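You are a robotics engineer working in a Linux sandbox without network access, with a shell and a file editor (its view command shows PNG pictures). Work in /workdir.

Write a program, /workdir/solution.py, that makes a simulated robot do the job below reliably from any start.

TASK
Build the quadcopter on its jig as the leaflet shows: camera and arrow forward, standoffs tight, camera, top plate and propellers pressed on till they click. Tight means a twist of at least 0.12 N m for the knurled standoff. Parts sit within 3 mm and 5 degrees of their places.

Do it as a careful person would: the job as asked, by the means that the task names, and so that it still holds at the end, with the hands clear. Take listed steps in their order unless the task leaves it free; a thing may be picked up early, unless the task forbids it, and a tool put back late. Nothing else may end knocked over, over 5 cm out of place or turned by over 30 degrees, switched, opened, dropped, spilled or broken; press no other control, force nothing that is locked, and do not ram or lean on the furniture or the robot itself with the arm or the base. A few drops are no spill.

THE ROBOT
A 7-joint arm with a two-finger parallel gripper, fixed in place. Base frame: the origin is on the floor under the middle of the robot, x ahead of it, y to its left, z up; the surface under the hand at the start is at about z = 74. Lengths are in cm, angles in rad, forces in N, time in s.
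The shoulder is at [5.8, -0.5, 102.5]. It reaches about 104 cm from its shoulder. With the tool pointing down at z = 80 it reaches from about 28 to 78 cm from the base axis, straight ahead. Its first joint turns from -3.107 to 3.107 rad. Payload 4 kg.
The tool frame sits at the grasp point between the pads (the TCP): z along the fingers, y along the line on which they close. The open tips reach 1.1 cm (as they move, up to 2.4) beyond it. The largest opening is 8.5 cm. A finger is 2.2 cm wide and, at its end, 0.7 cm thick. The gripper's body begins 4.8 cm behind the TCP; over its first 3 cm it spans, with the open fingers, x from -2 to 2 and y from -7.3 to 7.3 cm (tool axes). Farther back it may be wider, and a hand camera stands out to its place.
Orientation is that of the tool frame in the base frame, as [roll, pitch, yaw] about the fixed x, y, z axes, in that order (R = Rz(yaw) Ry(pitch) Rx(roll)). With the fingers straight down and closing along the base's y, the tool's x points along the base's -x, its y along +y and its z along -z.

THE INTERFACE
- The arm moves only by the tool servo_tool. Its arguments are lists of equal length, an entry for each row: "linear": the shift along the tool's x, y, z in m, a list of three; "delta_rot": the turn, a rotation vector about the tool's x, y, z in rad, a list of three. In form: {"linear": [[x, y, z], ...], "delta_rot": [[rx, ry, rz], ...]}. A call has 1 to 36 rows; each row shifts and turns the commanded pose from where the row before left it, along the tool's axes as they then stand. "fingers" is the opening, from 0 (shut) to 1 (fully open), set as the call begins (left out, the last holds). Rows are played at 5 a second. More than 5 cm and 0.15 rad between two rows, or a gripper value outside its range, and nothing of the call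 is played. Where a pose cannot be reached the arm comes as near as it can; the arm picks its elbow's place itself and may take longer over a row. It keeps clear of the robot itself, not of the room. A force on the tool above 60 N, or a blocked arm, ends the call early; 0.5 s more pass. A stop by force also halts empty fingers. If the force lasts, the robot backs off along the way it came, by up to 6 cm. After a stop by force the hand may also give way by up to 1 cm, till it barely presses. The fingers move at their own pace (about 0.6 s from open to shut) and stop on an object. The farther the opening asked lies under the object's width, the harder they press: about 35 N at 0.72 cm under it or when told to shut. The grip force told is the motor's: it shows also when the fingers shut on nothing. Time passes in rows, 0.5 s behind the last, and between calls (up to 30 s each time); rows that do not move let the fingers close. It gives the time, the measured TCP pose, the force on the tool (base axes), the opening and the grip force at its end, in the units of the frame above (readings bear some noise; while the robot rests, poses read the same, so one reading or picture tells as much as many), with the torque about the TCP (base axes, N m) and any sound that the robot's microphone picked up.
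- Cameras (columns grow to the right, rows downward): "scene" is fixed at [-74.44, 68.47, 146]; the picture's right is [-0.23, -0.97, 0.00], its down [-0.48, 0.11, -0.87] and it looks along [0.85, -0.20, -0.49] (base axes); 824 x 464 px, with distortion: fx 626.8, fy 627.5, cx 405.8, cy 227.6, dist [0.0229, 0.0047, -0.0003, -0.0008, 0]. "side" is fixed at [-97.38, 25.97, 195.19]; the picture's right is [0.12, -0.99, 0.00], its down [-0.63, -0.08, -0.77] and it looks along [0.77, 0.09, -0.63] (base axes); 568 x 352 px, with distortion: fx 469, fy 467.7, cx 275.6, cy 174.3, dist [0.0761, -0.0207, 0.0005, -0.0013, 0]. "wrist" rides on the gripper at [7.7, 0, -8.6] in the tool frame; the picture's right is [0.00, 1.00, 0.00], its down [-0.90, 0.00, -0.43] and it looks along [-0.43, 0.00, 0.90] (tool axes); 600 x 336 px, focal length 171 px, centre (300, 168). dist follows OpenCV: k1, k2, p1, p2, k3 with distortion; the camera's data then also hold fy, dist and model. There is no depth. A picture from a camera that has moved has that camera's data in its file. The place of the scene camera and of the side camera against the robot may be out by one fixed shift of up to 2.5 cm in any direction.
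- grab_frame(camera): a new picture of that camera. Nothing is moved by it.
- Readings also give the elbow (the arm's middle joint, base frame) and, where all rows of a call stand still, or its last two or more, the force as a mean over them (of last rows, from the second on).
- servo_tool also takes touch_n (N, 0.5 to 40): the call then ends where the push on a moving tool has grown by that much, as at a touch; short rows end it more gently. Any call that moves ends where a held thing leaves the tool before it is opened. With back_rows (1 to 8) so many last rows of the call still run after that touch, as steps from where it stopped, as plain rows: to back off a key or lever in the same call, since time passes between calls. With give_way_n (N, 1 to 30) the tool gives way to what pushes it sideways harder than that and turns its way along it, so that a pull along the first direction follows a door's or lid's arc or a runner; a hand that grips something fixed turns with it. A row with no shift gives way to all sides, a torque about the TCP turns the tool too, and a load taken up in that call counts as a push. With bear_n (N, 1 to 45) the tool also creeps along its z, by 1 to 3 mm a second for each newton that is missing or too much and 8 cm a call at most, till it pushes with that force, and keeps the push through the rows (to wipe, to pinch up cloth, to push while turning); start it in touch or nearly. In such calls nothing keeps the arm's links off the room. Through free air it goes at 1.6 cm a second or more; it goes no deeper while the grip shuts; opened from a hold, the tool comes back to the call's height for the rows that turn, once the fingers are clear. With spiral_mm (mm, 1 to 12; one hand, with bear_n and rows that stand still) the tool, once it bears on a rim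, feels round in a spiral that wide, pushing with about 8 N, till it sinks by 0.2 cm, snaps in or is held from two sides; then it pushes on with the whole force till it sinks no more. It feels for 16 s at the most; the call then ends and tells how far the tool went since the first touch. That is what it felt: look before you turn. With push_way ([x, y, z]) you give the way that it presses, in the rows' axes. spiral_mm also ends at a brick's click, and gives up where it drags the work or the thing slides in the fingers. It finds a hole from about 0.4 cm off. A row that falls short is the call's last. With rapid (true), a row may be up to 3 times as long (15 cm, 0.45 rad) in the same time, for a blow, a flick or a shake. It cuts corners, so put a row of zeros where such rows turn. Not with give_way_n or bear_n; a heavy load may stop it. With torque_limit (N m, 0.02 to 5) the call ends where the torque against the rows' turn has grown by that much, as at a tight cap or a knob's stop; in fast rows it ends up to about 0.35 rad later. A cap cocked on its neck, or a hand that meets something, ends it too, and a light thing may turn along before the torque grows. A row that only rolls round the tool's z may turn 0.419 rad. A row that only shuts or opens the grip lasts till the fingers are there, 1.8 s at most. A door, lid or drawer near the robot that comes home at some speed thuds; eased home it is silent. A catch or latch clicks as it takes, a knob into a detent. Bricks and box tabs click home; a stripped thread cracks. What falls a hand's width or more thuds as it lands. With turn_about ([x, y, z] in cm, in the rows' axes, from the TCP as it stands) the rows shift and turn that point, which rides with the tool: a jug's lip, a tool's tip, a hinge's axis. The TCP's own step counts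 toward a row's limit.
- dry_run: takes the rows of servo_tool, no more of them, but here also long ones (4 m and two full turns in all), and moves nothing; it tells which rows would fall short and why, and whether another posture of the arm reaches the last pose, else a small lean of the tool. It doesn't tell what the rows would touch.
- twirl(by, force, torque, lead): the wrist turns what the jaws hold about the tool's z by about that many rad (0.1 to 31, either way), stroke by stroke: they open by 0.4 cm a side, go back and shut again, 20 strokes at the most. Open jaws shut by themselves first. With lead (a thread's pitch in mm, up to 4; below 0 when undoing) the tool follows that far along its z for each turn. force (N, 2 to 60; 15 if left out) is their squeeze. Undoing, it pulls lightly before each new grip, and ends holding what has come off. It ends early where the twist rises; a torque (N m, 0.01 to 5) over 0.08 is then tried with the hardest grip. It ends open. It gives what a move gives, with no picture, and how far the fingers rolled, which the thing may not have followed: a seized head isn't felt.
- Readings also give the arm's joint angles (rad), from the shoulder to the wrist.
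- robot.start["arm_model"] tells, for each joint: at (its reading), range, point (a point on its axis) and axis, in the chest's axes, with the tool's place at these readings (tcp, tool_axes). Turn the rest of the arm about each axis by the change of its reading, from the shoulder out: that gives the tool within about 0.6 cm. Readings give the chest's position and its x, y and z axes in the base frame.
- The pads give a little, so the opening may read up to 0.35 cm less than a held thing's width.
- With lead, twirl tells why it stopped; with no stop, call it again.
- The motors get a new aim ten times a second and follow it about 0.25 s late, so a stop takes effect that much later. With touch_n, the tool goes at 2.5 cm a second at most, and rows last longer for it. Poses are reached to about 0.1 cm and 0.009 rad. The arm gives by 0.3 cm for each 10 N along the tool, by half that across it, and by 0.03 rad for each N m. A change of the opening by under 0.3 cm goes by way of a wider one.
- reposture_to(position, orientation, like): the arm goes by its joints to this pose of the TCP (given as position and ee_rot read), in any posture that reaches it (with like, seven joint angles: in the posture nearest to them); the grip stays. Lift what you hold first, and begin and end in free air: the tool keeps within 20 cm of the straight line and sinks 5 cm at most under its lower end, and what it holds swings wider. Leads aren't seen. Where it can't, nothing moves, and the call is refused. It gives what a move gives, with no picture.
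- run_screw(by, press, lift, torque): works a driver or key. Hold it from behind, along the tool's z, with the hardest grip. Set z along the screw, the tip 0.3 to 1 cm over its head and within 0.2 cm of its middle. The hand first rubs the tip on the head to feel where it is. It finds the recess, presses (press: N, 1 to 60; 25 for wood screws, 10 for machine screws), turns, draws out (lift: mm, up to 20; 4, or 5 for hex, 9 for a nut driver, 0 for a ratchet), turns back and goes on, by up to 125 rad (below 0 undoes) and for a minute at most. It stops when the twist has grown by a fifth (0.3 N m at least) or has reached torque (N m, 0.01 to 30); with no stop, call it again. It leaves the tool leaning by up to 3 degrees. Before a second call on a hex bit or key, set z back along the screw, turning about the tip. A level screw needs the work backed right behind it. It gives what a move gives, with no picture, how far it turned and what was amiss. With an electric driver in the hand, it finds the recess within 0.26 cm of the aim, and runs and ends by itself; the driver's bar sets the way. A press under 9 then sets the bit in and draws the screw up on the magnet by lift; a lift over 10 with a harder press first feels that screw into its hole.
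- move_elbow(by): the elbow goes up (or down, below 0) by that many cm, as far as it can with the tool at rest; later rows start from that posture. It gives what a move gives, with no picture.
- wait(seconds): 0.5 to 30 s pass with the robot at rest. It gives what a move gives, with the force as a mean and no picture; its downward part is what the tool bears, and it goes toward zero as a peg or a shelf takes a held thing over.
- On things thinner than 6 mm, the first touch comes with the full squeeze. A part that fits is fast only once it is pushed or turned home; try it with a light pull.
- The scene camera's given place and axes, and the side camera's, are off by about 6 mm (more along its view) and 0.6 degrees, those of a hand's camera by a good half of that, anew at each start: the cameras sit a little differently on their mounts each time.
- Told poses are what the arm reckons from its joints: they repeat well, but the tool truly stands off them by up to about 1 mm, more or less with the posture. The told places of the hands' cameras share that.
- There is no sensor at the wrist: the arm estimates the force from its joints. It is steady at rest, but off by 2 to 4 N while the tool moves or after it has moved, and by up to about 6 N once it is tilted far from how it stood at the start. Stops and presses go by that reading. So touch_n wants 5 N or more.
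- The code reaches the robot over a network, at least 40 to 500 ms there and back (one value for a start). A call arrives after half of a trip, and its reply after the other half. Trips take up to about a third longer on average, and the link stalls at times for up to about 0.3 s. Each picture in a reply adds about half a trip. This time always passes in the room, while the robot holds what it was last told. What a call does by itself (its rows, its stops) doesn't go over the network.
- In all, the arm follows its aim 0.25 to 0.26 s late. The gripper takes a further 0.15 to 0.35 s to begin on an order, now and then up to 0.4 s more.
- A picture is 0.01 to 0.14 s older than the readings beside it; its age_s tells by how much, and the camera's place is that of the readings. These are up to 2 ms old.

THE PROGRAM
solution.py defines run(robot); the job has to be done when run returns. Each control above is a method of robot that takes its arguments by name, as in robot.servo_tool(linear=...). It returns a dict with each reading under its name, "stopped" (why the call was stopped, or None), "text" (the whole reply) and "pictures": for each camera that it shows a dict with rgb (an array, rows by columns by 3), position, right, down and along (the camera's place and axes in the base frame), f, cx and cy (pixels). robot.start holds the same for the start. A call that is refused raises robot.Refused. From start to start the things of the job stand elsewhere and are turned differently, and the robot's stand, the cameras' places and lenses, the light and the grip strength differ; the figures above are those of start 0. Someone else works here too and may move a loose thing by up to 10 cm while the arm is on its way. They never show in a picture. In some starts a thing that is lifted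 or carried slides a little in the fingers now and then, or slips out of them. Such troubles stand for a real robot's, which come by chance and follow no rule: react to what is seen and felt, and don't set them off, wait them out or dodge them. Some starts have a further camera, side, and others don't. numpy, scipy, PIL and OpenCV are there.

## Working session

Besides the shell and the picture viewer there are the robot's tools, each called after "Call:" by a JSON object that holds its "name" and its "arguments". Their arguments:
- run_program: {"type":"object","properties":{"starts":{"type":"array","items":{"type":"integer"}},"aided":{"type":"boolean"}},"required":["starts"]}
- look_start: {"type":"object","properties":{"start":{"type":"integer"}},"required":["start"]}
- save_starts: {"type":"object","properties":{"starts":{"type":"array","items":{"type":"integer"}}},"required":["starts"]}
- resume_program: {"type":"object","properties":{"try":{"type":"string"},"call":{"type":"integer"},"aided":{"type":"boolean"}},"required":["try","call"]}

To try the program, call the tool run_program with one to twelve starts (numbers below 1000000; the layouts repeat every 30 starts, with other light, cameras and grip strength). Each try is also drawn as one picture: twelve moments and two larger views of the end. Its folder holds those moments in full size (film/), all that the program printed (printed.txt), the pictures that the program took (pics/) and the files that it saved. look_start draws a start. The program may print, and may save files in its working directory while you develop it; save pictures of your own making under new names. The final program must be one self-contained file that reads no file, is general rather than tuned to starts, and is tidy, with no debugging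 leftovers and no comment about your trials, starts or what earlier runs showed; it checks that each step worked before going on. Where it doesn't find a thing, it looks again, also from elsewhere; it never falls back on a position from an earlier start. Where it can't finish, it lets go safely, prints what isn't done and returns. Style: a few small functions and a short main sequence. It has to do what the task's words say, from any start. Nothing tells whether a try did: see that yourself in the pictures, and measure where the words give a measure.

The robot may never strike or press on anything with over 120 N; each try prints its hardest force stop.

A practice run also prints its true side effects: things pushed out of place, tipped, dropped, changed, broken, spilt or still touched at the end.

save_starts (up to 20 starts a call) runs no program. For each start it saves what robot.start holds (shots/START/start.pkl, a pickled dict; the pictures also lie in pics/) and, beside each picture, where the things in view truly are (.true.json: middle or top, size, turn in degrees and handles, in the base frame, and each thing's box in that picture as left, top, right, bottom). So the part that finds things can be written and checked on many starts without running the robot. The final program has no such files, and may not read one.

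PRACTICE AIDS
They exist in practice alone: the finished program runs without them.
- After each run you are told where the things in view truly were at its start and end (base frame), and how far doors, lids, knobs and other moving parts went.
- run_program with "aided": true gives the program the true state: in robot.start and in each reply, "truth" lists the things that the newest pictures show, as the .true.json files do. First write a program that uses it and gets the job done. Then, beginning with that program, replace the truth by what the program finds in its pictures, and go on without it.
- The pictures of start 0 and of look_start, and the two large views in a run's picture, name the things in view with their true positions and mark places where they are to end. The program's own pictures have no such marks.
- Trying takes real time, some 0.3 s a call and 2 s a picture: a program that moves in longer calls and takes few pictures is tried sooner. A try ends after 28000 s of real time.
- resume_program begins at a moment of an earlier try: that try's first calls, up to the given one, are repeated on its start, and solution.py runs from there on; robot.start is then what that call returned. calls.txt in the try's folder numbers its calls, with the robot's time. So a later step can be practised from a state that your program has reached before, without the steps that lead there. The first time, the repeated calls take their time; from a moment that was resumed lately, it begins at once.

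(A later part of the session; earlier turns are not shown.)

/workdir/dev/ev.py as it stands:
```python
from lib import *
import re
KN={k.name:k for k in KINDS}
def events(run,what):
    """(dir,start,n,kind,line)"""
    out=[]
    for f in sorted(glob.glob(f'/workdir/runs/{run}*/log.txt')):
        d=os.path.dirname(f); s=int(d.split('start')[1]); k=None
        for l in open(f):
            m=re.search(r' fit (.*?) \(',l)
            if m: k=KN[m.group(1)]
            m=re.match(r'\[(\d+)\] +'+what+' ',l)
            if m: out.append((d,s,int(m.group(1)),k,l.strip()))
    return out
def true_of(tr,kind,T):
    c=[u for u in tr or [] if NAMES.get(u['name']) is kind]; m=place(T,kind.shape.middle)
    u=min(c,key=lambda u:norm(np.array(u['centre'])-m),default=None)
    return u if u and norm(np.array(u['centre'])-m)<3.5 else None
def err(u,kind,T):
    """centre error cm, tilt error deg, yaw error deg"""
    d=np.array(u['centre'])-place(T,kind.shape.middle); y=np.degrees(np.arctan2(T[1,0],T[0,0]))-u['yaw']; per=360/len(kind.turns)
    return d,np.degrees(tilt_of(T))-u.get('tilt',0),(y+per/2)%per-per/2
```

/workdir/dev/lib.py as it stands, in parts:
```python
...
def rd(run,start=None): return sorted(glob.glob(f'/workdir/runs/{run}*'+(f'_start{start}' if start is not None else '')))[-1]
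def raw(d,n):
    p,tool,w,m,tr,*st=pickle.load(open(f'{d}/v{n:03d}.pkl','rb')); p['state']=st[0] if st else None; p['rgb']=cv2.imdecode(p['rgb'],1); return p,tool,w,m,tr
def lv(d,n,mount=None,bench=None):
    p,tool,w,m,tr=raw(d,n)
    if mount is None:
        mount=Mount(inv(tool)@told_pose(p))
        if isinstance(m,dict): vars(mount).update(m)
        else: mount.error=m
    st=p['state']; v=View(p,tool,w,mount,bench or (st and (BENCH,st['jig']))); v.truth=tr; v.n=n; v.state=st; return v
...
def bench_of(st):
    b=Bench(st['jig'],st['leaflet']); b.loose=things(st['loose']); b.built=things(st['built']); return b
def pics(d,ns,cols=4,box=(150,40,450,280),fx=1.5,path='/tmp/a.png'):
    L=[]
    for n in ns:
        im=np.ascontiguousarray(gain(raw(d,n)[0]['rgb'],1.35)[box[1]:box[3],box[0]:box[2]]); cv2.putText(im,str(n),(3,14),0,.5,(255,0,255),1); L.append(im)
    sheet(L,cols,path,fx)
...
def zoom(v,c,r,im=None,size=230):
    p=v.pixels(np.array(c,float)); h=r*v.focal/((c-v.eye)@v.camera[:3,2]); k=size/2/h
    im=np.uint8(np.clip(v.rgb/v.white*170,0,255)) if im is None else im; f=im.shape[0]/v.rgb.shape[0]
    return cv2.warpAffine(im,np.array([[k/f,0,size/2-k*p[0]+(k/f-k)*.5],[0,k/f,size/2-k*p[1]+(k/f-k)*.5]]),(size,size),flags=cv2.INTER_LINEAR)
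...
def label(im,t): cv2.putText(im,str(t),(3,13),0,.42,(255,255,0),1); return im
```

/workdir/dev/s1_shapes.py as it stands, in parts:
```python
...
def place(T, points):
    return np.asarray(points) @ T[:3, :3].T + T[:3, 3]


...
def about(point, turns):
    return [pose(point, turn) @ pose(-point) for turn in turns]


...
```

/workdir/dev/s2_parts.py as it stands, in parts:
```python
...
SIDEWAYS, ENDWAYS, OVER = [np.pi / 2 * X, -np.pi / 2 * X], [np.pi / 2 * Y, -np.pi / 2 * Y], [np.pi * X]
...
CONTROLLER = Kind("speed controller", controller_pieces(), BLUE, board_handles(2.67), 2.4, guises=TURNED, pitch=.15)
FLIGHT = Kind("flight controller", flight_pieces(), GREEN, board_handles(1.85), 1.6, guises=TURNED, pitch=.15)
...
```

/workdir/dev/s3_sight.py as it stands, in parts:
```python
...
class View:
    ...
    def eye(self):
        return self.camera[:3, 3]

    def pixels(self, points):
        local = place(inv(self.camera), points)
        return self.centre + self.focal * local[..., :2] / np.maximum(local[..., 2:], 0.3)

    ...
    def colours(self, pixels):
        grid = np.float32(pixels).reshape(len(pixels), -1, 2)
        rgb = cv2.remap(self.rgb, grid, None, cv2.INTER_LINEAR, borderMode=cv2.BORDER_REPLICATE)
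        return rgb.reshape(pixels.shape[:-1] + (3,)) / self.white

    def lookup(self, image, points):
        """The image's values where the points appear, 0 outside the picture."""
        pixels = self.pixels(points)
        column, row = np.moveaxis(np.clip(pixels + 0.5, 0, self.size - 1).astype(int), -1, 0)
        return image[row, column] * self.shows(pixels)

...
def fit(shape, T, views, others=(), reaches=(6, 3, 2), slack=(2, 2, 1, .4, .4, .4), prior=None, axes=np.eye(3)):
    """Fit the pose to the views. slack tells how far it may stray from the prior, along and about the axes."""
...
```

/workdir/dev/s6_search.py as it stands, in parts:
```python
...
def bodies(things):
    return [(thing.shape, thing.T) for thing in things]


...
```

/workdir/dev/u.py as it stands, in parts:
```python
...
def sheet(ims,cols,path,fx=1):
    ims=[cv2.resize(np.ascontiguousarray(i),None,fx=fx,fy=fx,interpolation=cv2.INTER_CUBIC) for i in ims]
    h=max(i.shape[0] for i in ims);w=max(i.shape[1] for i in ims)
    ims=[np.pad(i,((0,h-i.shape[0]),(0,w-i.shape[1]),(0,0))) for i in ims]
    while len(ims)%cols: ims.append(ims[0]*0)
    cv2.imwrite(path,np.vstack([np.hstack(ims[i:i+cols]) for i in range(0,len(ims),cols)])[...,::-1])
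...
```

```bash
cd /workdir/runs; grep -h -A3 'topple' 0*/log.txt | grep -E 'topple| fit ' | cut -c1-100 | head -5; grep -l topple 0*/log.txt; awk -F'[][]' '$2>=202 && $2<=262' 021_start25/log.txt | cut -c1-170 | head -70
```

```text
[227]  topple (7.4 -18.8 1.51 y-32 t131)
[230]  fit red propeller (7.2 -19.7 1.53 y-20 t132) sup 0.64 T(1 1 -0 t135)
[230]  topple (7.2 -19.7 1.53 y-20 t132)
[233]  fit red propeller (7.1 -20.2 1.55 y167 t133) sup 0.72 T(1 1 -0 t136)
[384]  topple (10.6 23.6 1.50 y-147 t130)
021_start20/log.txt
021_start5/log.txt
[202]  held [0.3 0.5 0.2 -0.3 -0.4 -0.0] sup 0.81 w 1.48 T(1 -1 -0 t1)
[202] !! FORCED DROP standoff (2.0 9.6 8.53 y-35 t0) w 0.0
[202] !! the part slipped out 
[202]  straight [ 0.66  0.39 -0.02  1.59  0.01  1.16  0.  ]
[205] look round [ 2. 10.  1.] [('red pr', 0.5), ('speed ', 0.76), ('blue p', 0.48), ('camera', 0.68), ('stando', 0.67)]
[208]  fit standoff (2.0 10.1 0.61 y-144 t0) sup 0.93 T(1 1 0 t0)
[208]  plan direct at 0.0 0.0 4.3 w 1.6 lean 0 cost 0.00
[209]  hover col 0.72 sup 0.85 n 47
[209]  fit standoff (2.0 10.1 0.61 y-142 t0) sup 0.91 T(1 1 0 t0)
[209]  shut 1.48 of 1.60 [ 1. -1.  1.]
[210]  held [0.1 0.3 0.1 -0.1 -0.4 -0.0] sup 0.76 w 1.48 T(1 -0 1 t0)
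[211]  held [0.0 -0.1 0.0 -0.0 0.7 0.0] sup 0.69 w 1.48 T(-0 -0 1 t0)
[211]  down [0.4 -0.5 44.5 -0.5 -0.3 -0.1] [ 3. -2.  2.] stopped in row 4: TOUCH
[211]  probe [-1.1 -0.0 44.2 -0.3 0.2 -0.1]
[211]  probe [1.0 0.4 44.3 0.6 0.2 -0.1]
[211]  probe [0.3 0.7 44.2 -0.0 -0.2 -0.1]
[211]  probe [-0.4 -1.7 26.8 -0.2 0.0 0.3]
[211] !! the part sticks on its way down 
[214] look round [ 3. -3.  1.] [('red pr', 0.79), ('stando', 0.44)]
[217]  fit standoff (3.3 -2.3 5.01 y179 t90) sup 0.73 T(0 -1 0 t90)
[217]  plan aside at 0.0 2.1 2.4 w 1.6 lean 90 cost 5.81
[218]  hover col 0.85 sup 0.33 n 67
[218]  fit standoff (3.3 -2.3 5.02 y179 t90) sup 0.63 T(0 -0 0 t90)
[218] !! the fingers met something stopped in row 5: TOUCH
[221] look round [3. 0. 1.] [('red pr', 0.56), ('blue p', 0.77), ('camera', 0.78), ('stando', 0.62)]
[224]  fit standoff (3.2 -2.3 4.97 y-179 t90) sup 0.66 T(2 -0 1 t90)
[224]  plan aside at 0.0 2.1 2.5 w 1.6 lean 90 cost 6.20
[225]  hover col 0.91 sup 0.35 n 86
[225]  fit standoff (3.2 -2.3 5.01 y-179 t90) sup 0.64 T(2 -0 0 t90)
[225] !! the fingers met something 
[228] look round [3. 0. 1.] [('red pr', 0.77), ('blue p', 0.6), ('camera', 0.59), ('stando', 0.65)]
[231]  fit standoff (3.0 -2.1 4.81 y-179 t90) sup 0.68 T(-1 -0 2 t90)
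[231]  plan aside at 0.0 2.1 1.9 w 1.6 lean 90 cost 8.32
[232]  hover col 0.88 sup 0.16 n 98
[232] !! the part has moved 
[235] look round [ 3. -0.  1.] [('red pr', 0.58), ('blue p', 0.75), ('camera', 0.71), ('stando', 0.62)]
[238]  fit standoff (3.1 -2.2 5.05 y-179 t90) sup 0.68 T(1 -0 -0 t90)
[238]  plan aside at -0.0 2.1 2.4 w 1.6 lean 90 cost 8.22
[239]  hover col 0.93 sup 0.49 n 85
[239]  fit standoff (3.0 -2.2 5.08 y-179 t90) sup 0.62 T(1 -0 -0 t90)
[239]  shut 1.28 of 1.60 [ 1. -0. 10.]
[239] !! the part slipped out stopped in row 4: the held thing left the tool
[242] look round [ 3. -1.  1.] [('red pr', 0.78), ('blue p', 0.67), ('camera', 0.6), ('stando', 0.34)]
[245]  fit standoff (3.1 -0.2 2.67 y151 t18) sup 0.40 T(-2 7 9 t90)
[245]  plan direct at 0.0 0.0 4.3 w 1.6 lean 0 cost 1.08
[246]  hover col 0.66 sup 0.48 n 54
[246]  fit standoff (2.8 -0.3 2.68 y152 t16) sup 0.41 T(-3 6 8 t90)
[246] !! the fingers met something stopped in row 5: TOUCH
[249] look round [2. 1. 1.] [('red pr', 0.42), ('speed ', 0.76), ('blue p', 0.72), ('camera', 0.72), ('stando', 0.36)]
[252]  fit standoff (2.6 -1.7 5.18 y167 t144) sup 0.46 T(8 -1 12 t90)
[252] !! no way to take the part 
[255] look round [-1. -4.  1.] [('red pr', 0.57), ('stando', 0.37)]
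[258]  fit standoff (3.7 0.1 2.67 y-72 t33) sup 0.40 T(7 3 10 t90)
[258]  plan aside at -1.4 0.8 3.9 w 1.6 lean 40 cost 1.92
[259]  hover col 0.89 sup 0.26 n 40
[259]  fit standoff (2.6 -1.5 5.21 y-71 t146) sup 0.46 T(6 -0 11 t90)
[259] !! the part lies otherwise 
[262] look round [3. 0. 1.] [('red pr', 0.73), ('speed ', 0.66), ('blue p', 0.51), ('camera', 0.29), ('stando', 0.27)]
```

```bash
cd /workdir/runs; awk -F'[][]' '$2>=180 && $2<=202' 021_start25/log.txt | cut -c1-150; cd ../dev; cat > t.py <<'E'
from ev import *
d=rd('021',25)
for n in (179,183,186,187,188,191,201,209,211,214):
    tr=raw(d,n)[4]; print(n,[(u['name'][:8],u['centre'][2],u.get('tilt')) for u in tr if 'bottom' in u['name'] or 'clamp' in u['name']])
pics(d,[186,187,188,211],4,(150,40,450,300),1.3)
E
OMP_NUM_THREADS=1 python3 t.py
```

```text
[180]  held [0.1 0.1 0.1 -0.1 -0.5 0.0] sup 0.77 w 1.59 T(0 -1 0 t0)
[180] !! FORCED DROP standoff (4.4 0.7 8.61 y3 t0) w 0.0
[180] !! the part slipped out 
[183] look round [4. 1. 1.] [('red pr', 0.5), ('speed ', 0.75), ('blue p', 0.71), ('stando', 0.64)]
[186]  fit standoff (5.6 2.3 1.25 y64 t92) sup 0.84 T(1 -1 2 t90)
[186]  plan aside at 0.0 2.1 3.8 w 1.6 lean 90 cost 5.93
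[187]  hover col 0.81 sup 0.36 n 73
[187]  fit standoff (5.6 2.4 1.36 y63 t90) sup 0.72 T(1 0 -0 t90)
[187]  shut 1.48 of 1.60 [ 2. -2.  2.]
[188]  held [0.1 -0.3 1.7 0.0 5.9 -0.0] sup 0.84 w 1.48 T(0 -0 -1 t84)
[188]   ~ heard: thud t 1465.6
[188] !! FORCED DROP standoff (9.3 31.5 6.12 y13 t94) w 0.0
[188] !! the part slipped out 
[191] look round [10. 30.  1.] [('speed ', 0.72), ('blue p', 0.42), ('flight', 0.44), ('top pl', 0.75), ('stando', 0.65)]
[194]  fit standoff (14.1 21.4 1.26 y-130 t98) sup 0.87 T(1 -0 -3 t90)
[194]  plan aside at 0.0 2.1 3.5 w 1.6 lean 60 cost 1.99
[195]  hover col 0.30 sup 0.40 n 46
[195]  fit standoff (14.1 21.4 0.98 y-131 t93) sup 0.83 T(1 -0 -1 t90)
[195]  shut 1.48 of 1.60 [ 1. -1.  1.]
[196]  held [0.5 0.1 0.4 0.0 1.4 0.2] sup 0.69 w 1.48 T(1 -0 -1 t90)
[197]  joints [-0.64  1.25 -1.01  1.75 -0.16  0.51  1.81]
[197]  held [0.3 0.2 0.3 -0.0 1.3 -0.3] sup 0.84 w 1.48 T(-0 -0 1 t1)
[197]  aside (1.0 20.0 0.03 y-46 t0) [-0.4 -0.1 0.1 -0.0 0.0 -0.0] [2. 2. 2.]
[197]  straight [-0.43  0.4  -0.15  1.58  0.06  1.16 -0.05]
[200]  fit standoff (1.1 20.0 0.04 y-59 t0) sup 0.93 T(-0 0 0 t0)
[200]  plan direct at 0.0 0.0 4.3 w 1.6 lean 0 cost 0.00
[201]  hover col 0.75 sup 0.83 n 46
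[201]  fit standoff (1.1 20.0 0.04 y-64 t0) sup 0.94 T(-0 0 0 t0)
[201]  shut 1.48 of 1.60 [ 2. -2.  1.]
[202]  held [0.3 0.5 0.2 -0.3 -0.4 -0.0] sup 0.81 w 1.48 T(1 -1 -0 t1)
[202] !! FORCED DROP standoff (2.0 9.6 8.53 y-35 t0) w 0.0
[202] !! the part slipped out 
[202]  straight [ 0.66  0.39 -0.02  1.59  0.01  1.16  0.  ]
179 [('studded ', 79.0, 0), ('clamp pl', 78.4, 0)]
183 [('studded ', 79.0, 0), ('clamp pl', 78.4, 0)]
186 [('studded ', 79.0, 0), ('clamp pl', 78.4, 0)]
187 [('studded ', 79.0, 0), ('clamp pl', 78.4, 0)]
188 [('studded ', 79.7, 0), ('clamp pl', 79.1, 0)]
191 [('studded ', 79.7, 0), ('clamp pl', 79.1, 0)]
201 [('studded ', 79.7, 0), ('clamp pl', 79.1, 0)]
209 [('studded ', 79.7, 0), ('clamp pl', 79.1, 0)]
211 [('studded ', 79.7, 0), ('clamp pl', 79.1, 0)]
214 [('studded ', 79.7, 0), ('clamp pl', 79.1, 0)]
```

```bash
cd /workdir/runs; f(){ echo "--- $1"; awk -F'[][]' -v a=$2 -v b=$3 '$2>=a && $2<=b' 021_start$1/log.txt | grep -v -E 'hover|look round|joints|straight' | cut -c1-140; }; f 18 208 262; f 20 227 240; f 20 303 384 | grep -v held; f 21 203 216
```

```text
--- 18
[208]  fit camera (-7.1 50.0 -0.02 y-54 t0) sup 0.86 T(-0 0 0 t0)
[208]  shut 1.93 of 1.78 [-1. -1.  1.]
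[209]  held [-0.1 -0.3 -0.2 -0.1 0.3 0.6] sup 0.79 w 1.88 T(-0 1 1 t0)
[210]  held [0.1 -0.0 -0.1 -0.0 1.5 0.1] sup 0.65 w 1.88 T(-0 1 0 t1)
[210]   ~ heard: snap t 1820.3
[210]  down [-0.3 0.2 0.1 0.5 -0.2 0.2] [-2. -3.  6.] heard: snap
[211]  end [0.4 -0.2 0.8 0.8 -2.7 -0.5] sup 0.69 rival 0.80 col 0.86 T(-0 -0 0 t0)
[214]  end [0.4 -0.1 0.5 -1.2 -4.7 0.2] sup 0.83 rival 0.74 col 0.70 T(-0 -0 0 t0)
[214] !! the part is not on its seat 
[238] leaflet (-18.0 -15.7 0.00 y-2 t0) missing [] weak []
[241]  fit camera (5.4 -0.1 3.20 y-0 t178) sup 0.46 T(-0 -3 24 t0)
[241] !! no way to take the part 
[247]  fit camera (5.5 -0.2 1.18 y-0 t7) sup 0.22 T(-0 -1 24 t0)
[247]  not found camera (5.3 0.6 3.46 y1 t170) 0.3 T(-5 3 21 t0)
[253]  fit camera (5.5 -0.0 3.69 y1 t0) sup 0.77 T(-1 -1 -1 t0)
[253]  plan direct at 0.0 -0.0 3.3 w 1.8 lean 0 cost 0.25
[254]  fit camera (5.5 -0.0 3.70 y1 t0) sup 0.71 T(-1 -1 -1 t0)
[254]  shut 1.93 of 1.78 [ 0. -3.  3.]
[254]  down [-0.1 0.7 1.0 0.0 0.0 0.4] [-1. -2.  6.] 
[254]  bear 15 {} [-3. -4. 16.] 
[254]  pressed [-0.1 0.7 0.9 0.0 0.0 0.3]
[254]  bear 25 {} [-6. -6. 25.] 
[254]  pressed [-0.1 0.8 0.9 0.0 0.0 0.3]
[254]  bear 35 {} [-8. -7. 35.] 
[254]  pressed [0.1 0.6 0.9 0.0 -0.1 0.2]
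[255]  end [-0.4 0.8 0.8 3.1 -0.6 1.9] sup 0.66 rival 0.83 col 0.73 T(-0 1 0 t0)
[258]  end [-0.3 0.5 0.7 1.6 -1.5 0.4] sup 0.74 rival 0.71 col 0.65 T(-0 1 0 t0)
[258] == speed controller t 1978 cpu 100
[261]  fit speed controller (8.3 17.9 1.20 y2 t0) sup 0.81 T(-1 0 -1 t0)
[261]  plan direct at 0.0 -0.0 2.3 w 3.7 lean 0 cost 0.37
[262]  fit speed controller (8.3 17.9 1.21 y2 t0) sup 0.83 T(-1 0 -1 t0)
[262]  shut 3.69 of 3.70 [-2. -1.  2.]
--- 20
[227]  fit red propeller (7.4 -18.8 1.51 y-32 t131) sup 0.83 T(0 -0 -0 t135)
[227]  topple (7.4 -18.8 1.51 y-32 t131)
[230]  fit red propeller (7.2 -19.7 1.53 y-20 t132) sup 0.64 T(1 1 -0 t135)
[230]  topple (7.2 -19.7 1.53 y-20 t132)
[233]  fit red propeller (7.1 -20.2 1.55 y167 t133) sup 0.72 T(1 1 -0 t136)
[233] !! no way to take the part 
[239]  fit red propeller (16.7 -12.2 0.20 y14 t9) sup 0.80 
[239]  plan direct at -0.0 0.0 3.2 w 1.8 lean 0 cost 0.90
[240]  fit red propeller (16.7 -12.2 0.17 y14 t7) sup 0.76 
[240]  shut 1.80 of 1.80 [-1.  0.  1.]
--- 20
[303]  end [0.2 0.4 0.0 -1.0 0.6 0.1] sup 0.70 rival 0.71 col 0.76 
[303] == red propeller t 2221 cpu 102
[306]  seat [0.4 1.4 -0.7 0.0 -0.0 -0.8] sup 0.73
[309]  fit red propeller (7.1 -20.2 1.57 y-13 t134) sup 0.82 T(1 0 -1 t136)
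[309] !! no way to take the part 
[315]  fit red propeller (7.1 -20.2 1.55 y-13 t133) sup 0.76 T(1 0 -0 t136)
[315] !! no way to take the part 
[321]  fit red propeller (7.1 -20.2 1.56 y167 t134) sup 0.75 T(1 1 -1 t136)
[321] !! no way to take the part 
[327]  fit red propeller (7.1 -20.1 1.57 y-13 t134) sup 0.76 T(1 1 -1 t136)
[327] !! no way to take the part 
[333]  seat [-0.2 -0.8 -0.8 -0.0 -0.0 -0.1] sup 0.75
[336]  fit red propeller (7.1 -20.2 1.56 y167 t134) sup 0.72 T(1 1 -1 t136)
[336] !! no way to take the part 
[342]  fit red propeller (7.1 -20.2 1.55 y167 t133) sup 0.75 T(1 1 -0 t136)
[342] !! no way to take the part 
[348]  fit red propeller (7.4 -19.5 0.65 y167 t47) sup 0.66 T(4 -4 -3 t136)
[348]  plan aside at -0.0 -1.8 2.6 w 1.8 lean 80 cost 4.82
[349]  fit red propeller (7.4 -19.5 0.64 y167 t46) sup 0.63 T(4 -4 -3 t136)
[349]  shut 0.00 of 1.80 [2. 2. 4.]
[349] !! the grip has the wrong width 
[367]  fit red propeller (7.0 -16.0 0.90 y-170 t90) sup 0.47 T(1 -0 0 t90)
[367]  plan aside at -0.0 -1.8 2.3 w 1.8 lean 80 cost 1.81
[368]  fit red propeller (7.0 -16.0 0.90 y-171 t90) sup 0.55 T(1 -1 0 t90)
[368]  shut 1.80 of 1.80 [2. 1. 0.]
[370]  aside (9.0 33.7 0.32 y-6 t21) [-0.6 0.3 -0.6 0.3 0.2 -0.3] [-0.  0.  2.]
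[373]  seat [0.0 0.4 0.4 0.0 0.0 0.0] sup 0.73
[376]  fit red propeller (8.9 33.4 0.03 y173 t0) sup 0.83 T(-0 -1 -1 t0)
[376]  plan direct at 0.0 0.0 2.5 w 1.8 lean 0 cost 0.00
[377]  fit red propeller (8.9 33.4 0.03 y173 t0) sup 0.85 T(-0 -1 -1 t0)
[377]  shut 1.80 of 1.80 [ 2. -1.  2.]
[378] !! FORCED DROP red propeller (9.3 17.6 8.29 y160 t0) w 0.0
[378] !! the part slipped out 
[384]  fit red propeller (10.6 23.6 1.50 y-147 t130) sup 0.81 T(0 -1 -0 t135)
[384]  topple (10.6 23.6 1.50 y-147 t130)
--- 21
[209]  fit standoff (-33.8 49.4 0.68 y132 t35) sup 0.40 
[209] !! no way to take the part 
[215]  fit standoff (-34.1 49.2 0.38 y123 t42) sup 0.34 
[215] !! no way to take the part 
```

```bash
cd /workdir/runs; f(){ echo "--- $1"; awk -F'[][]' -v a=$2 -v b=$3 '$2>=a && $2<=b' 021_start$1/log.txt | grep -v -E 'look round|joints|straight' | cut -c1-140; }; f 3 54 86 | grep -v hover; f 29 63 92; cd ../dev; cat > t.py <<'E'
from ev import *
d=rd('021',3)
for n in (53,57,61,62,64,75,79,84,85,88):
    tr=raw(d,n)[4]; print(n,[(u['name'][:8],u['centre'],u['yaw'],u.get('tilt')) for u in tr if 'bottom' in u['name']])
E
OMP_NUM_THREADS=1 python3 t.py
```

```text
--- 3
[54]  held [0.1 0.7 -0.1 -0.0 -0.3 -0.8] sup 0.86 w 2.80 T(0 1 -0 t0)
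[54] !! FORCED DROP blue arm (-4.3 -2.7 8.86 y33 t3) w 0.0
[54] !! the part slipped out 
[60]  fit blue arm (-2.7 -4.1 4.66 y23 t15) sup 0.82 T(0 0 -0 t15)
[60]  plan direct at 10.6 -0.0 2.4 w 1.8 lean 0 cost 0.39
[61]  fit blue arm (-2.7 -4.1 4.62 y23 t15) sup 0.81 T(0 0 -0 t15)
[61]  shut 1.84 of 1.82 [ 0. -2. -2.]
[62]  held [0.2 0.2 0.2 -0.1 -1.1 0.1] sup 0.90 w 1.84 T(1 -1 -0 t15)
[63]  held [0.2 0.0 -0.2 0.0 0.1 0.1] sup 0.89 w 1.84 T(-0 -1 -1 t1)
[63]  down [-0.5 0.5 1.0 -0.2 -0.2 0.2] [ 1. -1.  4.] 
[64]  end [-0.2 -0.1 1.4 1.1 -1.1 0.3] sup 0.83 rival 0.73 col 0.91 T(-0 0 0 t0)
[64] == red arm t 329 cpu 41
[67]  fit red arm (0.6 -16.5 0.00 y-3 t0) sup 0.91 T(0 0 -0 t0)
[67]  plan direct at 7.8 -0.0 2.4 w 1.8 lean 0 cost 0.76
[68]  fit red arm (0.6 -16.5 0.00 y-3 t0) sup 0.87 T(0 0 -0 t0)
[68]  shut 1.88 of 1.82 [ 0. -1.  1.]
[69]  held [-0.0 0.2 -0.0 -0.1 -0.5 -0.1] sup 0.89 w 1.88 T(-0 0 -0 t0)
[70]  held [-0.1 0.0 0.1 0.0 0.5 -0.0] sup 0.89 w 1.88 T(0 -0 -0 t1)
[70]  down [0.2 -0.6 0.4 0.2 0.2 0.3] [-1. -2.  1.] 
[71]  end [0.9 0.3 0.3 0.0 1.1 0.2] sup 0.86 rival 0.84 col 0.82 T(0 0 0 t0)
[71] == blue arm t 369 cpu 44
[74]  fit blue arm (-7.6 -58.1 0.01 y60 t0) sup 0.87 T(1 0 -0 t0)
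[74]  plan direct at 14.0 -0.0 3.2 w 2.8 lean 0 cost 0.50
[75]  fit blue arm (-7.6 -58.1 0.01 y60 t0) sup 0.88 T(1 0 -0 t0)
[75]  shut 2.76 of 2.82 [-2.  0.  4.]
[76]  held [0.5 -0.0 -0.1 -0.1 0.6 -1.0] sup 0.96 w 2.76 T(0 0 -0 t0)
[76] !! FORCED DROP blue arm (-1.1 -0.1 8.53 y-127 t0) w 0.0
[76] !! the part slipped out 
[82]  fit blue arm (-6.1 4.9 0.60 y-78 t0) sup 0.77 T(0 0 -0 t0)
[82]  plan direct at 14.0 -0.0 3.2 w 2.8 lean 0 cost 0.50
[83]  fit blue arm (-6.1 4.9 0.60 y-78 t0) sup 0.76 T(0 0 -0 t0)
[83]  shut 2.80 of 2.82 [ 1. -2. -0.]
[84]  held [-0.1 0.2 -0.1 -0.1 -0.0 -0.3] sup 0.87 w 2.80 T(-0 1 -1 t0)
[85]  held [0.0 -0.1 0.0 0.1 -0.1 0.0] sup 0.84 w 2.80 T(1 -1 -1 t0)
[85]  down [0.4 0.0 5.0 -0.8 -0.1 0.1] [0. 1. 5.] 
[85] !! the part sticks on its way down 
--- 29
[63]  end [-0.3 0.6 -1.9 0.6 0.5 -0.4] sup 0.83 rival 0.00 col 0.80 T(1 -0 -0 t0)
[63] == blue arm t 280 cpu 47
[66]  fit blue arm (-17.4 -27.3 0.03 y-82 t3) sup 0.67 T(1 1 -1 t0)
[66]  plan direct at 7.7 -0.0 2.6 w 1.8 lean 10 cost 1.20
[67]  hover col 0.77 sup 0.68 n 189
[67]  fit blue arm (-17.4 -27.3 -0.01 y-82 t0) sup 0.66 T(1 -0 0 t0)
[67] !! the fingers met something out of reach, approached as far as the arm can: row 1 (row 1: joint 4 at its end (1 is at the shoulder); s
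[73]  fit blue arm (-17.4 -27.2 -0.01 y-82 t0) sup 0.74 T(-1 0 0 t0)
[73]  plan direct at 13.9 0.1 3.3 w 2.8 lean 10 cost 2.09
[74]  hover col 0.61 sup 0.07 n 245
[74] !! the part has moved 
[80]  fit blue arm (-17.4 -27.3 -0.01 y-82 t0) sup 0.67 T(1 -0 0 t0)
[80]  plan direct at 13.9 0.1 3.3 w 2.8 lean 10 cost 2.09
[81]  hover col 0.66 sup 0.54 n 236
[81]  fit blue arm (-17.4 -27.4 -0.01 y-82 t0) sup 0.69 T(1 -1 0 t0)
[81]  shut 2.80 of 2.82 [-3.  1.  2.]
[82]  held [0.1 0.7 0.8 -0.7 0.5 0.1] sup 0.90 w 2.80 T(2 -1 1 t0)
[83]  held [-0.0 -0.1 0.2 -0.1 0.1 0.1] sup 0.89 w 2.80 T(-1 0 1 t1)
[83]  down [-1.7 1.7 9.3 0.5 0.2 0.5] [-0. -1. -2.] stopped in row 21: TOUCH
[83] !! the part sticks on its way down 
[89]  fit blue arm (1.8 -2.2 2.89 y60 t0) sup 0.63 T(-0 1 1 t2)
[89]  plan direct at 7.8 -0.0 2.4 w 1.8 lean 0 cost 0.00
[90]  hover col 0.77 sup 0.45 n 177
[90]  fit blue arm (1.7 -2.2 3.24 y60 t2) sup 0.66 T(-1 1 0 t2)
[90]  shut 1.84 of 1.82 [-0. -1.  1.]
[91]  held [0.2 0.0 0.2 -0.0 0.3 0.2] sup 0.72 w 1.84 T(-1 -0 1 t2)
[92]  held [0.1 -0.0 0.4 0.0 -0.4 -0.1] sup 0.74 w 1.84 T(-1 1 1 t1)
[92]  down [0.4 -0.2 -0.5 -0.0 -0.2 0.0] [ 1. -1.  2.] 
53 [('studded ', [54.3, 33.1, 78.9], 45.0, 0)]
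57 [('studded ', [54.3, 33.1, 78.9], 45.0, 0)]
61 [('studded ', [54.3, 33.1, 78.9], 45.0, 0)]
62 [('studded ', [54.3, 33.1, 78.9], 45.0, 0)]
64 [('studded ', [54.3, 33.1, 78.9], 45.0, 0)]
75 [('studded ', [54.3, 33.1, 78.9], 45.0, 0)]
79 [('studded ', [54.3, 33.1, 78.9], 45.0, 0)]
84 [('studded ', [54.0, 30.9, 79.6], 50.0, 11)]
85 [('studded ', [53.7, 30.8, 79.6], 52.0, 10)]
88 [('studded ', [53.7, 31.2, 79.6], 52.0, 0)]
```

```bash
cd /workdir/dev; cat > t.py <<'E'
from ev import *
L=[]
for s,ns,name in ((20,(156,157,158,159),'speed'),(27,(167,168,169,170),'flight'),(18,(317,318,319,289),'antenna')):
    d=rd('021',s)
    for n in ns:
        v=lv(d,n); c=[u for u in v.truth if name in u['name']]
        if c: L.append(label(np.ascontiguousarray(zoom(v,np.array(c[0]['centre']),3.5 if s!=18 else 8,size=300)),f'{s} {n}'))
sheet(L,4,'/tmp/a.png',1)
E
OMP_NUM_THREADS=1 python3 t.py
```

```text
(no output)
```

View /tmp/a.png

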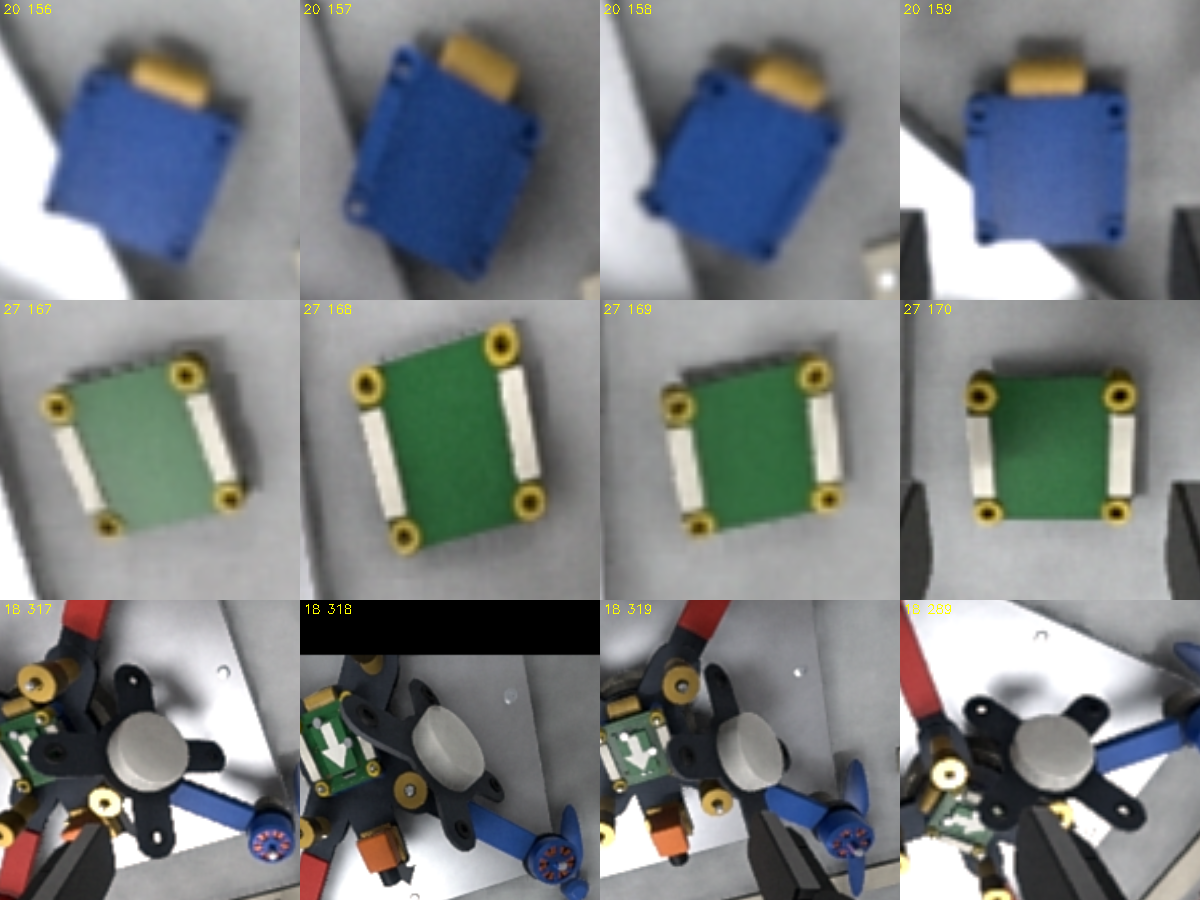

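```bash
cd /workdir/dev; cat > t.py <<'E'
from ev import *
L=[]
E=[e for e in events('021','plan') if e[3] is CONTROLLER]
print([(e[1],e[2]) for e in E])
for d,s,n,k,l in E[:4]+[e for e in events('017','plan') if e[3] is CONTROLLER and e[1] in(8,2)][:2]:
    for m in (n-1,n+1):
        v=lv(d,m); c=[u for u in v.truth if 'speed' in u['name']]
        if c: L.append(label(np.ascontiguousarray(zoom(v,np.array(c[0]['centre']),3.5,size=300)),f'{s} {m} t{c[0].get("tilt")}'))
sheet(L,4,'/tmp/a.png',1)
E
OMP_NUM_THREADS=1 python3 t.py
```

```text
[(1, 248), (18, 261), (20, 150), (20, 158), (20, 166), (20, 174), (27, 154), (5, 121), (5, 129)]
```

View /tmp/a.png

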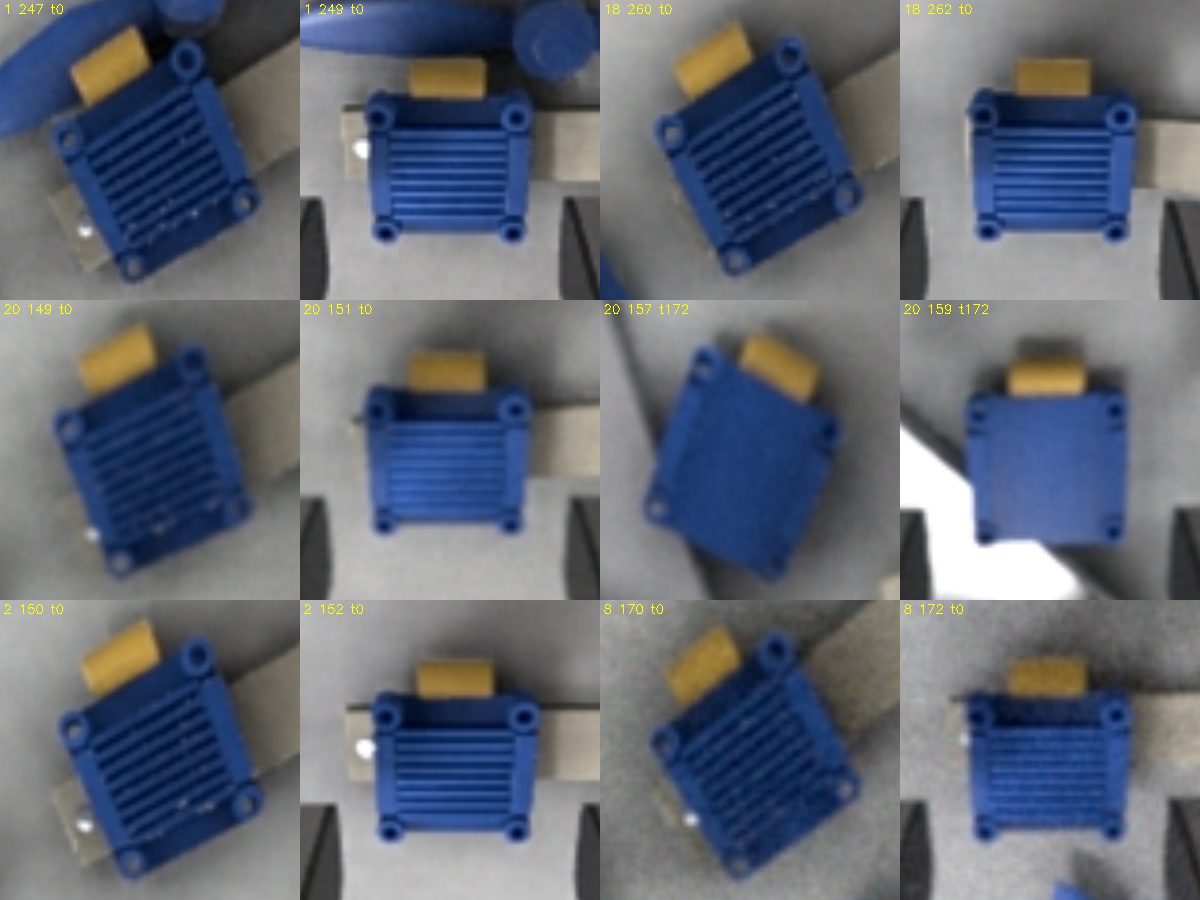

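```bash
cd /workdir/dev; cat > t.py <<'E'
from ev import *
def rough(views,T):
    grid=place(T,np.dstack([*np.meshgrid(np.linspace(-1.45,1.45,40),np.linspace(-.5,.5,8)),np.full((8,40),.6)]))
    out=[]
    for v in views:
        if not v.lookup(v.open,grid).all(): continue
        line=v.colours(v.pixels(grid)).mean((0,2))
        x=np.linspace(-1,1,40)
        out.append(np.std(line-np.polyval(np.polyfit(x,line,2),x))/line.mean())
    return out
for run in ('017','021'):
  for d,s,n,k,l in events(run,'plan'):
    if k not in (CONTROLLER,FLIGHT): continue
    V=[lv(d,m) for m in (n-2,n-1,n)]; st=raw(d,n+1)[0]['state']; b=bench_of(st)
    c=[t for t in b.loose if t.kind is k]
    if not c: continue
    t=c[0]; u=true_of(V[2].truth,k,t.T); oth=b.bodies(t)
    f=lambda G: fit(t.shape,t.T@G,V,oth,(5,3,2,2),(.5,.5,.5,.2,.2,.2))[1]
    print(run,s,n,k.name[:5],u and u.get('tilt'),'up %.2f over %.2f'%(f(np.eye(4)),f(about(.385*Z,OVER)[0])),np.round(rough(V,t.T),3))
E
OMP_NUM_THREADS=1 python3 t.py
```

```text
017 0 150 speed 0 up 0.85 over 0.86 [0.23 0.31 0.21]
017 0 160 fligh 19 up 0.78 over 0.49 [0.18 0.2  0.17]
017 10 135 speed 0 up 0.87 over 0.85 [0.13 0.25 0.14]
017 10 142 fligh 0 up 0.76 over 0.48 [0.15 0.19 0.16]
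017 11 157 speed 0 up 0.84 over 0.84 [0.14 0.24 0.14]
017 11 164 fligh 0 up 0.74 over 0.49 [0.16 0.18 0.16]
017 12 135 speed 0 up 0.81 over 0.81 [0.09 0.21 0.09]
017 12 142 fligh 0 up 0.75 over 0.48 [0.14 0.16 0.16]
017 13 141 speed 0 up 0.88 over 0.84 [0.17 0.23 0.16]
017 13 148 fligh 19 up 0.71 over 0.51 [0.14 0.19 0.14]
017 15 132 speed 0 up 0.86 over 0.83 [0.14 0.19 0.13]
017 15 139 fligh 0 up 0.79 over 0.52 [0.14 0.18 0.15]
017 17 141 speed 0 up 0.81 over 0.81 [0.11 0.21 0.1 ]
017 17 148 fligh 0 up 0.70 over 0.46 [0.14 0.18 0.15]
017 19 40 fligh 0 up 0.74 over 0.46 [0.13 0.18 0.14]
017 19 133 speed 0 up 0.80 over 0.83 [0.07 0.16 0.08]
017 19 140 fligh 0 up 0.73 over 0.46 [0.14 0.17 0.14]
017 2 151 speed 0 up 0.81 over 0.81 [0.11 0.21 0.11]
017 2 158 fligh 0 up 0.73 over 0.47 [0.15 0.17 0.16]
017 26 153 speed 0 up 0.76 over 0.78 [0.06 0.17 0.08]
017 26 160 fligh 0 up 0.74 over 0.46 [0.13 0.17 0.13]
017 8 171 speed 0 up 0.76 over 0.78 [0.05 0.15 0.05]
017 8 178 fligh 19 up 0.62 over 0.39 [0.15 0.16 0.15]
021 1 248 speed 0 up 0.83 over 0.84 [0.11 0.24 0.11]
021 1 255 fligh 0 up 0.72 over 0.43 [0.16 0.18 0.15]
021 18 261 speed 0 up 0.81 over 0.82 [0.11 0.23 0.12]
021 18 277 fligh 0 up 0.74 over 0.45 [0.17 0.18 0.14]
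021 20 150 speed 0 up 0.72 over 0.71 [0.05 0.13 0.07]
021 20 158 speed 172 up 0.73 over 0.76 [0.01 0.01 0.01]
021 20 166 speed 169 up 0.75 over 0.81 [0.01 0.01 0.01]
021 20 174 speed 171 up 0.72 over 0.77 [0.01 0.01 0.01]
021 20 184 fligh 0 up 0.74 over 0.50 [0.11 0.15 0.12]
021 27 154 speed 0 up 0.82 over 0.80 [0.16 0.27 0.15]
021 27 161 fligh 0 up 0.72 over 0.46 [0.16 0.18 0.16]
021 27 169 fligh 180 up 0.62 over 0.54 [0.   0.01 0.  ]
021 5 121 speed 0 up 0.86 over 0.86 [0.35 0.37 0.32]
021 5 129 speed 0 up 0.90 over 0.88 [0.25 0.25 0.29]
021 5 139 fligh 13 up 0.83 over 0.57 [0.2  0.21 0.19]
```

```bash
cd /workdir/dev; cat ed.py; cat tex.py | head -40; cat tsv.py | head -30
```

```text
def sub(f,a,b,c=1):
    s=open(f).read(); assert s.count(a)>=1,(f,a); assert c==0 or s.count(a)==1,('many',f,a); open(f,'w').write(s.replace(a,b))
def cut(f,a,b,new):
    """replace from the start of a up to (not including) b"""
    s=open(f).read(); i=s.index(a); j=s.index(b,i+1) if b else len(s); open(f,'w').write(s[:i]+new+s[j:])
# examine benchmark: rerun update+refit on logged examine views (+ hover view as the third)
from ev import *
import multiprocessing as mp, lib
class H: pass
def job(e):
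    d,s,n,kn,l,nv=e; cv2.setNumThreads(1); k=KN[kn]
    V=[lv(d,m) for m in range(n-nv+1,n+1)]; b=bench_of(V[0].state)
    c=[t for t in b.loose if t.kind is k]
    if not c: return None
    t=min(c,key=lambda t:norm(t.middle-V[-1].tool[:3,3])); w=Worker(H(),b); w.views_of=lambda *a:V; w.look_round=lambda p:0; out=[]; lib.note=lambda *a: out.append(' '.join(map(str,a)))
    t0=time.process_time(); f=w.examine(t); t0=time.process_time()-t0
    if f is None: return s,n,kn,None,out,t0
    u=true_of(V[-1].truth,k,f.T); e=None
    if u:
        dd,dt,dy=err(u,k,f.T)
        if k in (CLAMP,CAMERA,FLIGHT,CONTROLLER): dy=(dy+90+180)%360-180
        e=np.r_[dd*10,dt,0 if k.spins or u.get('tilt',0)>60 else dy]
    return s,n,kn,(e,),out,t0
if __name__=='__main__':
    ev=[(d,s,n,k.name,l,3) for d,s,n,k,l in events('014','hover') if not (s==0 and n>70) and not(s==7 and 99<n<125)]
    ev=[e for e in ev if sys.argv[1] in e[3]][::int(sys.argv[2])]
    with mp.Pool(2) as p: R=[r for r in p.map(job,ev,2) if r]
    T={}
    for s,n,k,r,out,t in R:
        T.setdefault(k,[]).append(t); sup=float(out[0].split('sup ')[1][:4]) if 'sup' in out[0] else 0
        if r is None or sup<.5 or (r[0] is not None and (norm(r[0][:3])>3 or abs(r[0][3])>6 or abs(r[0][4])>8)): print(s,n,k,None if r is None or r[0] is None else r[0].round(0),'|'.join(out)[:120])
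    print(len(R),{k:round(np.mean(v),1) for k,v in T.items()})
# survey benchmark on a run: python3 tsv.py RUN
from ev import *
import multiprocessing as mp, lib
def job(d):
    cv2.setNumThreads(1); J,lf,F=pickle.load(open(sorted(glob.glob(d+'/bench*.pkl'))[0],'rb')); n=int(sorted(glob.glob(d+'/bench*.pkl'))[0][-7:-4]); m=lv(d,n).mount
    V=[lv(d,k,m,(BENCH,J)) for k in range(n-20,n+1)]; b=Bench(J,lf); t0=time.process_time(); b.update(V); s=int(d.split('start')[1]); out=[]
    tr=truth(s%30)
    for u in tr:
        k=NAMES.get(u['name'])
        if k is None: continue
        c=[t for t in b.loose if t.kind is k]; e=min((norm(t.middle-u['centre']) for t in c),default=99)
        if e>1: out.append((k.name,round(e,1)))
    return s,len(b.loose),'%.0fs'%(time.process_time()-t0),out,[(t.kind.name,round(float(t.trust),2)) for t in b.loose if t.trust<.3]
if __name__=='__main__':
    with mp.Pool(2) as p:
        for r in p.imap(job,sorted(glob.glob(f'/workdir/runs/{sys.argv[1]}*'))): print(*r)
```

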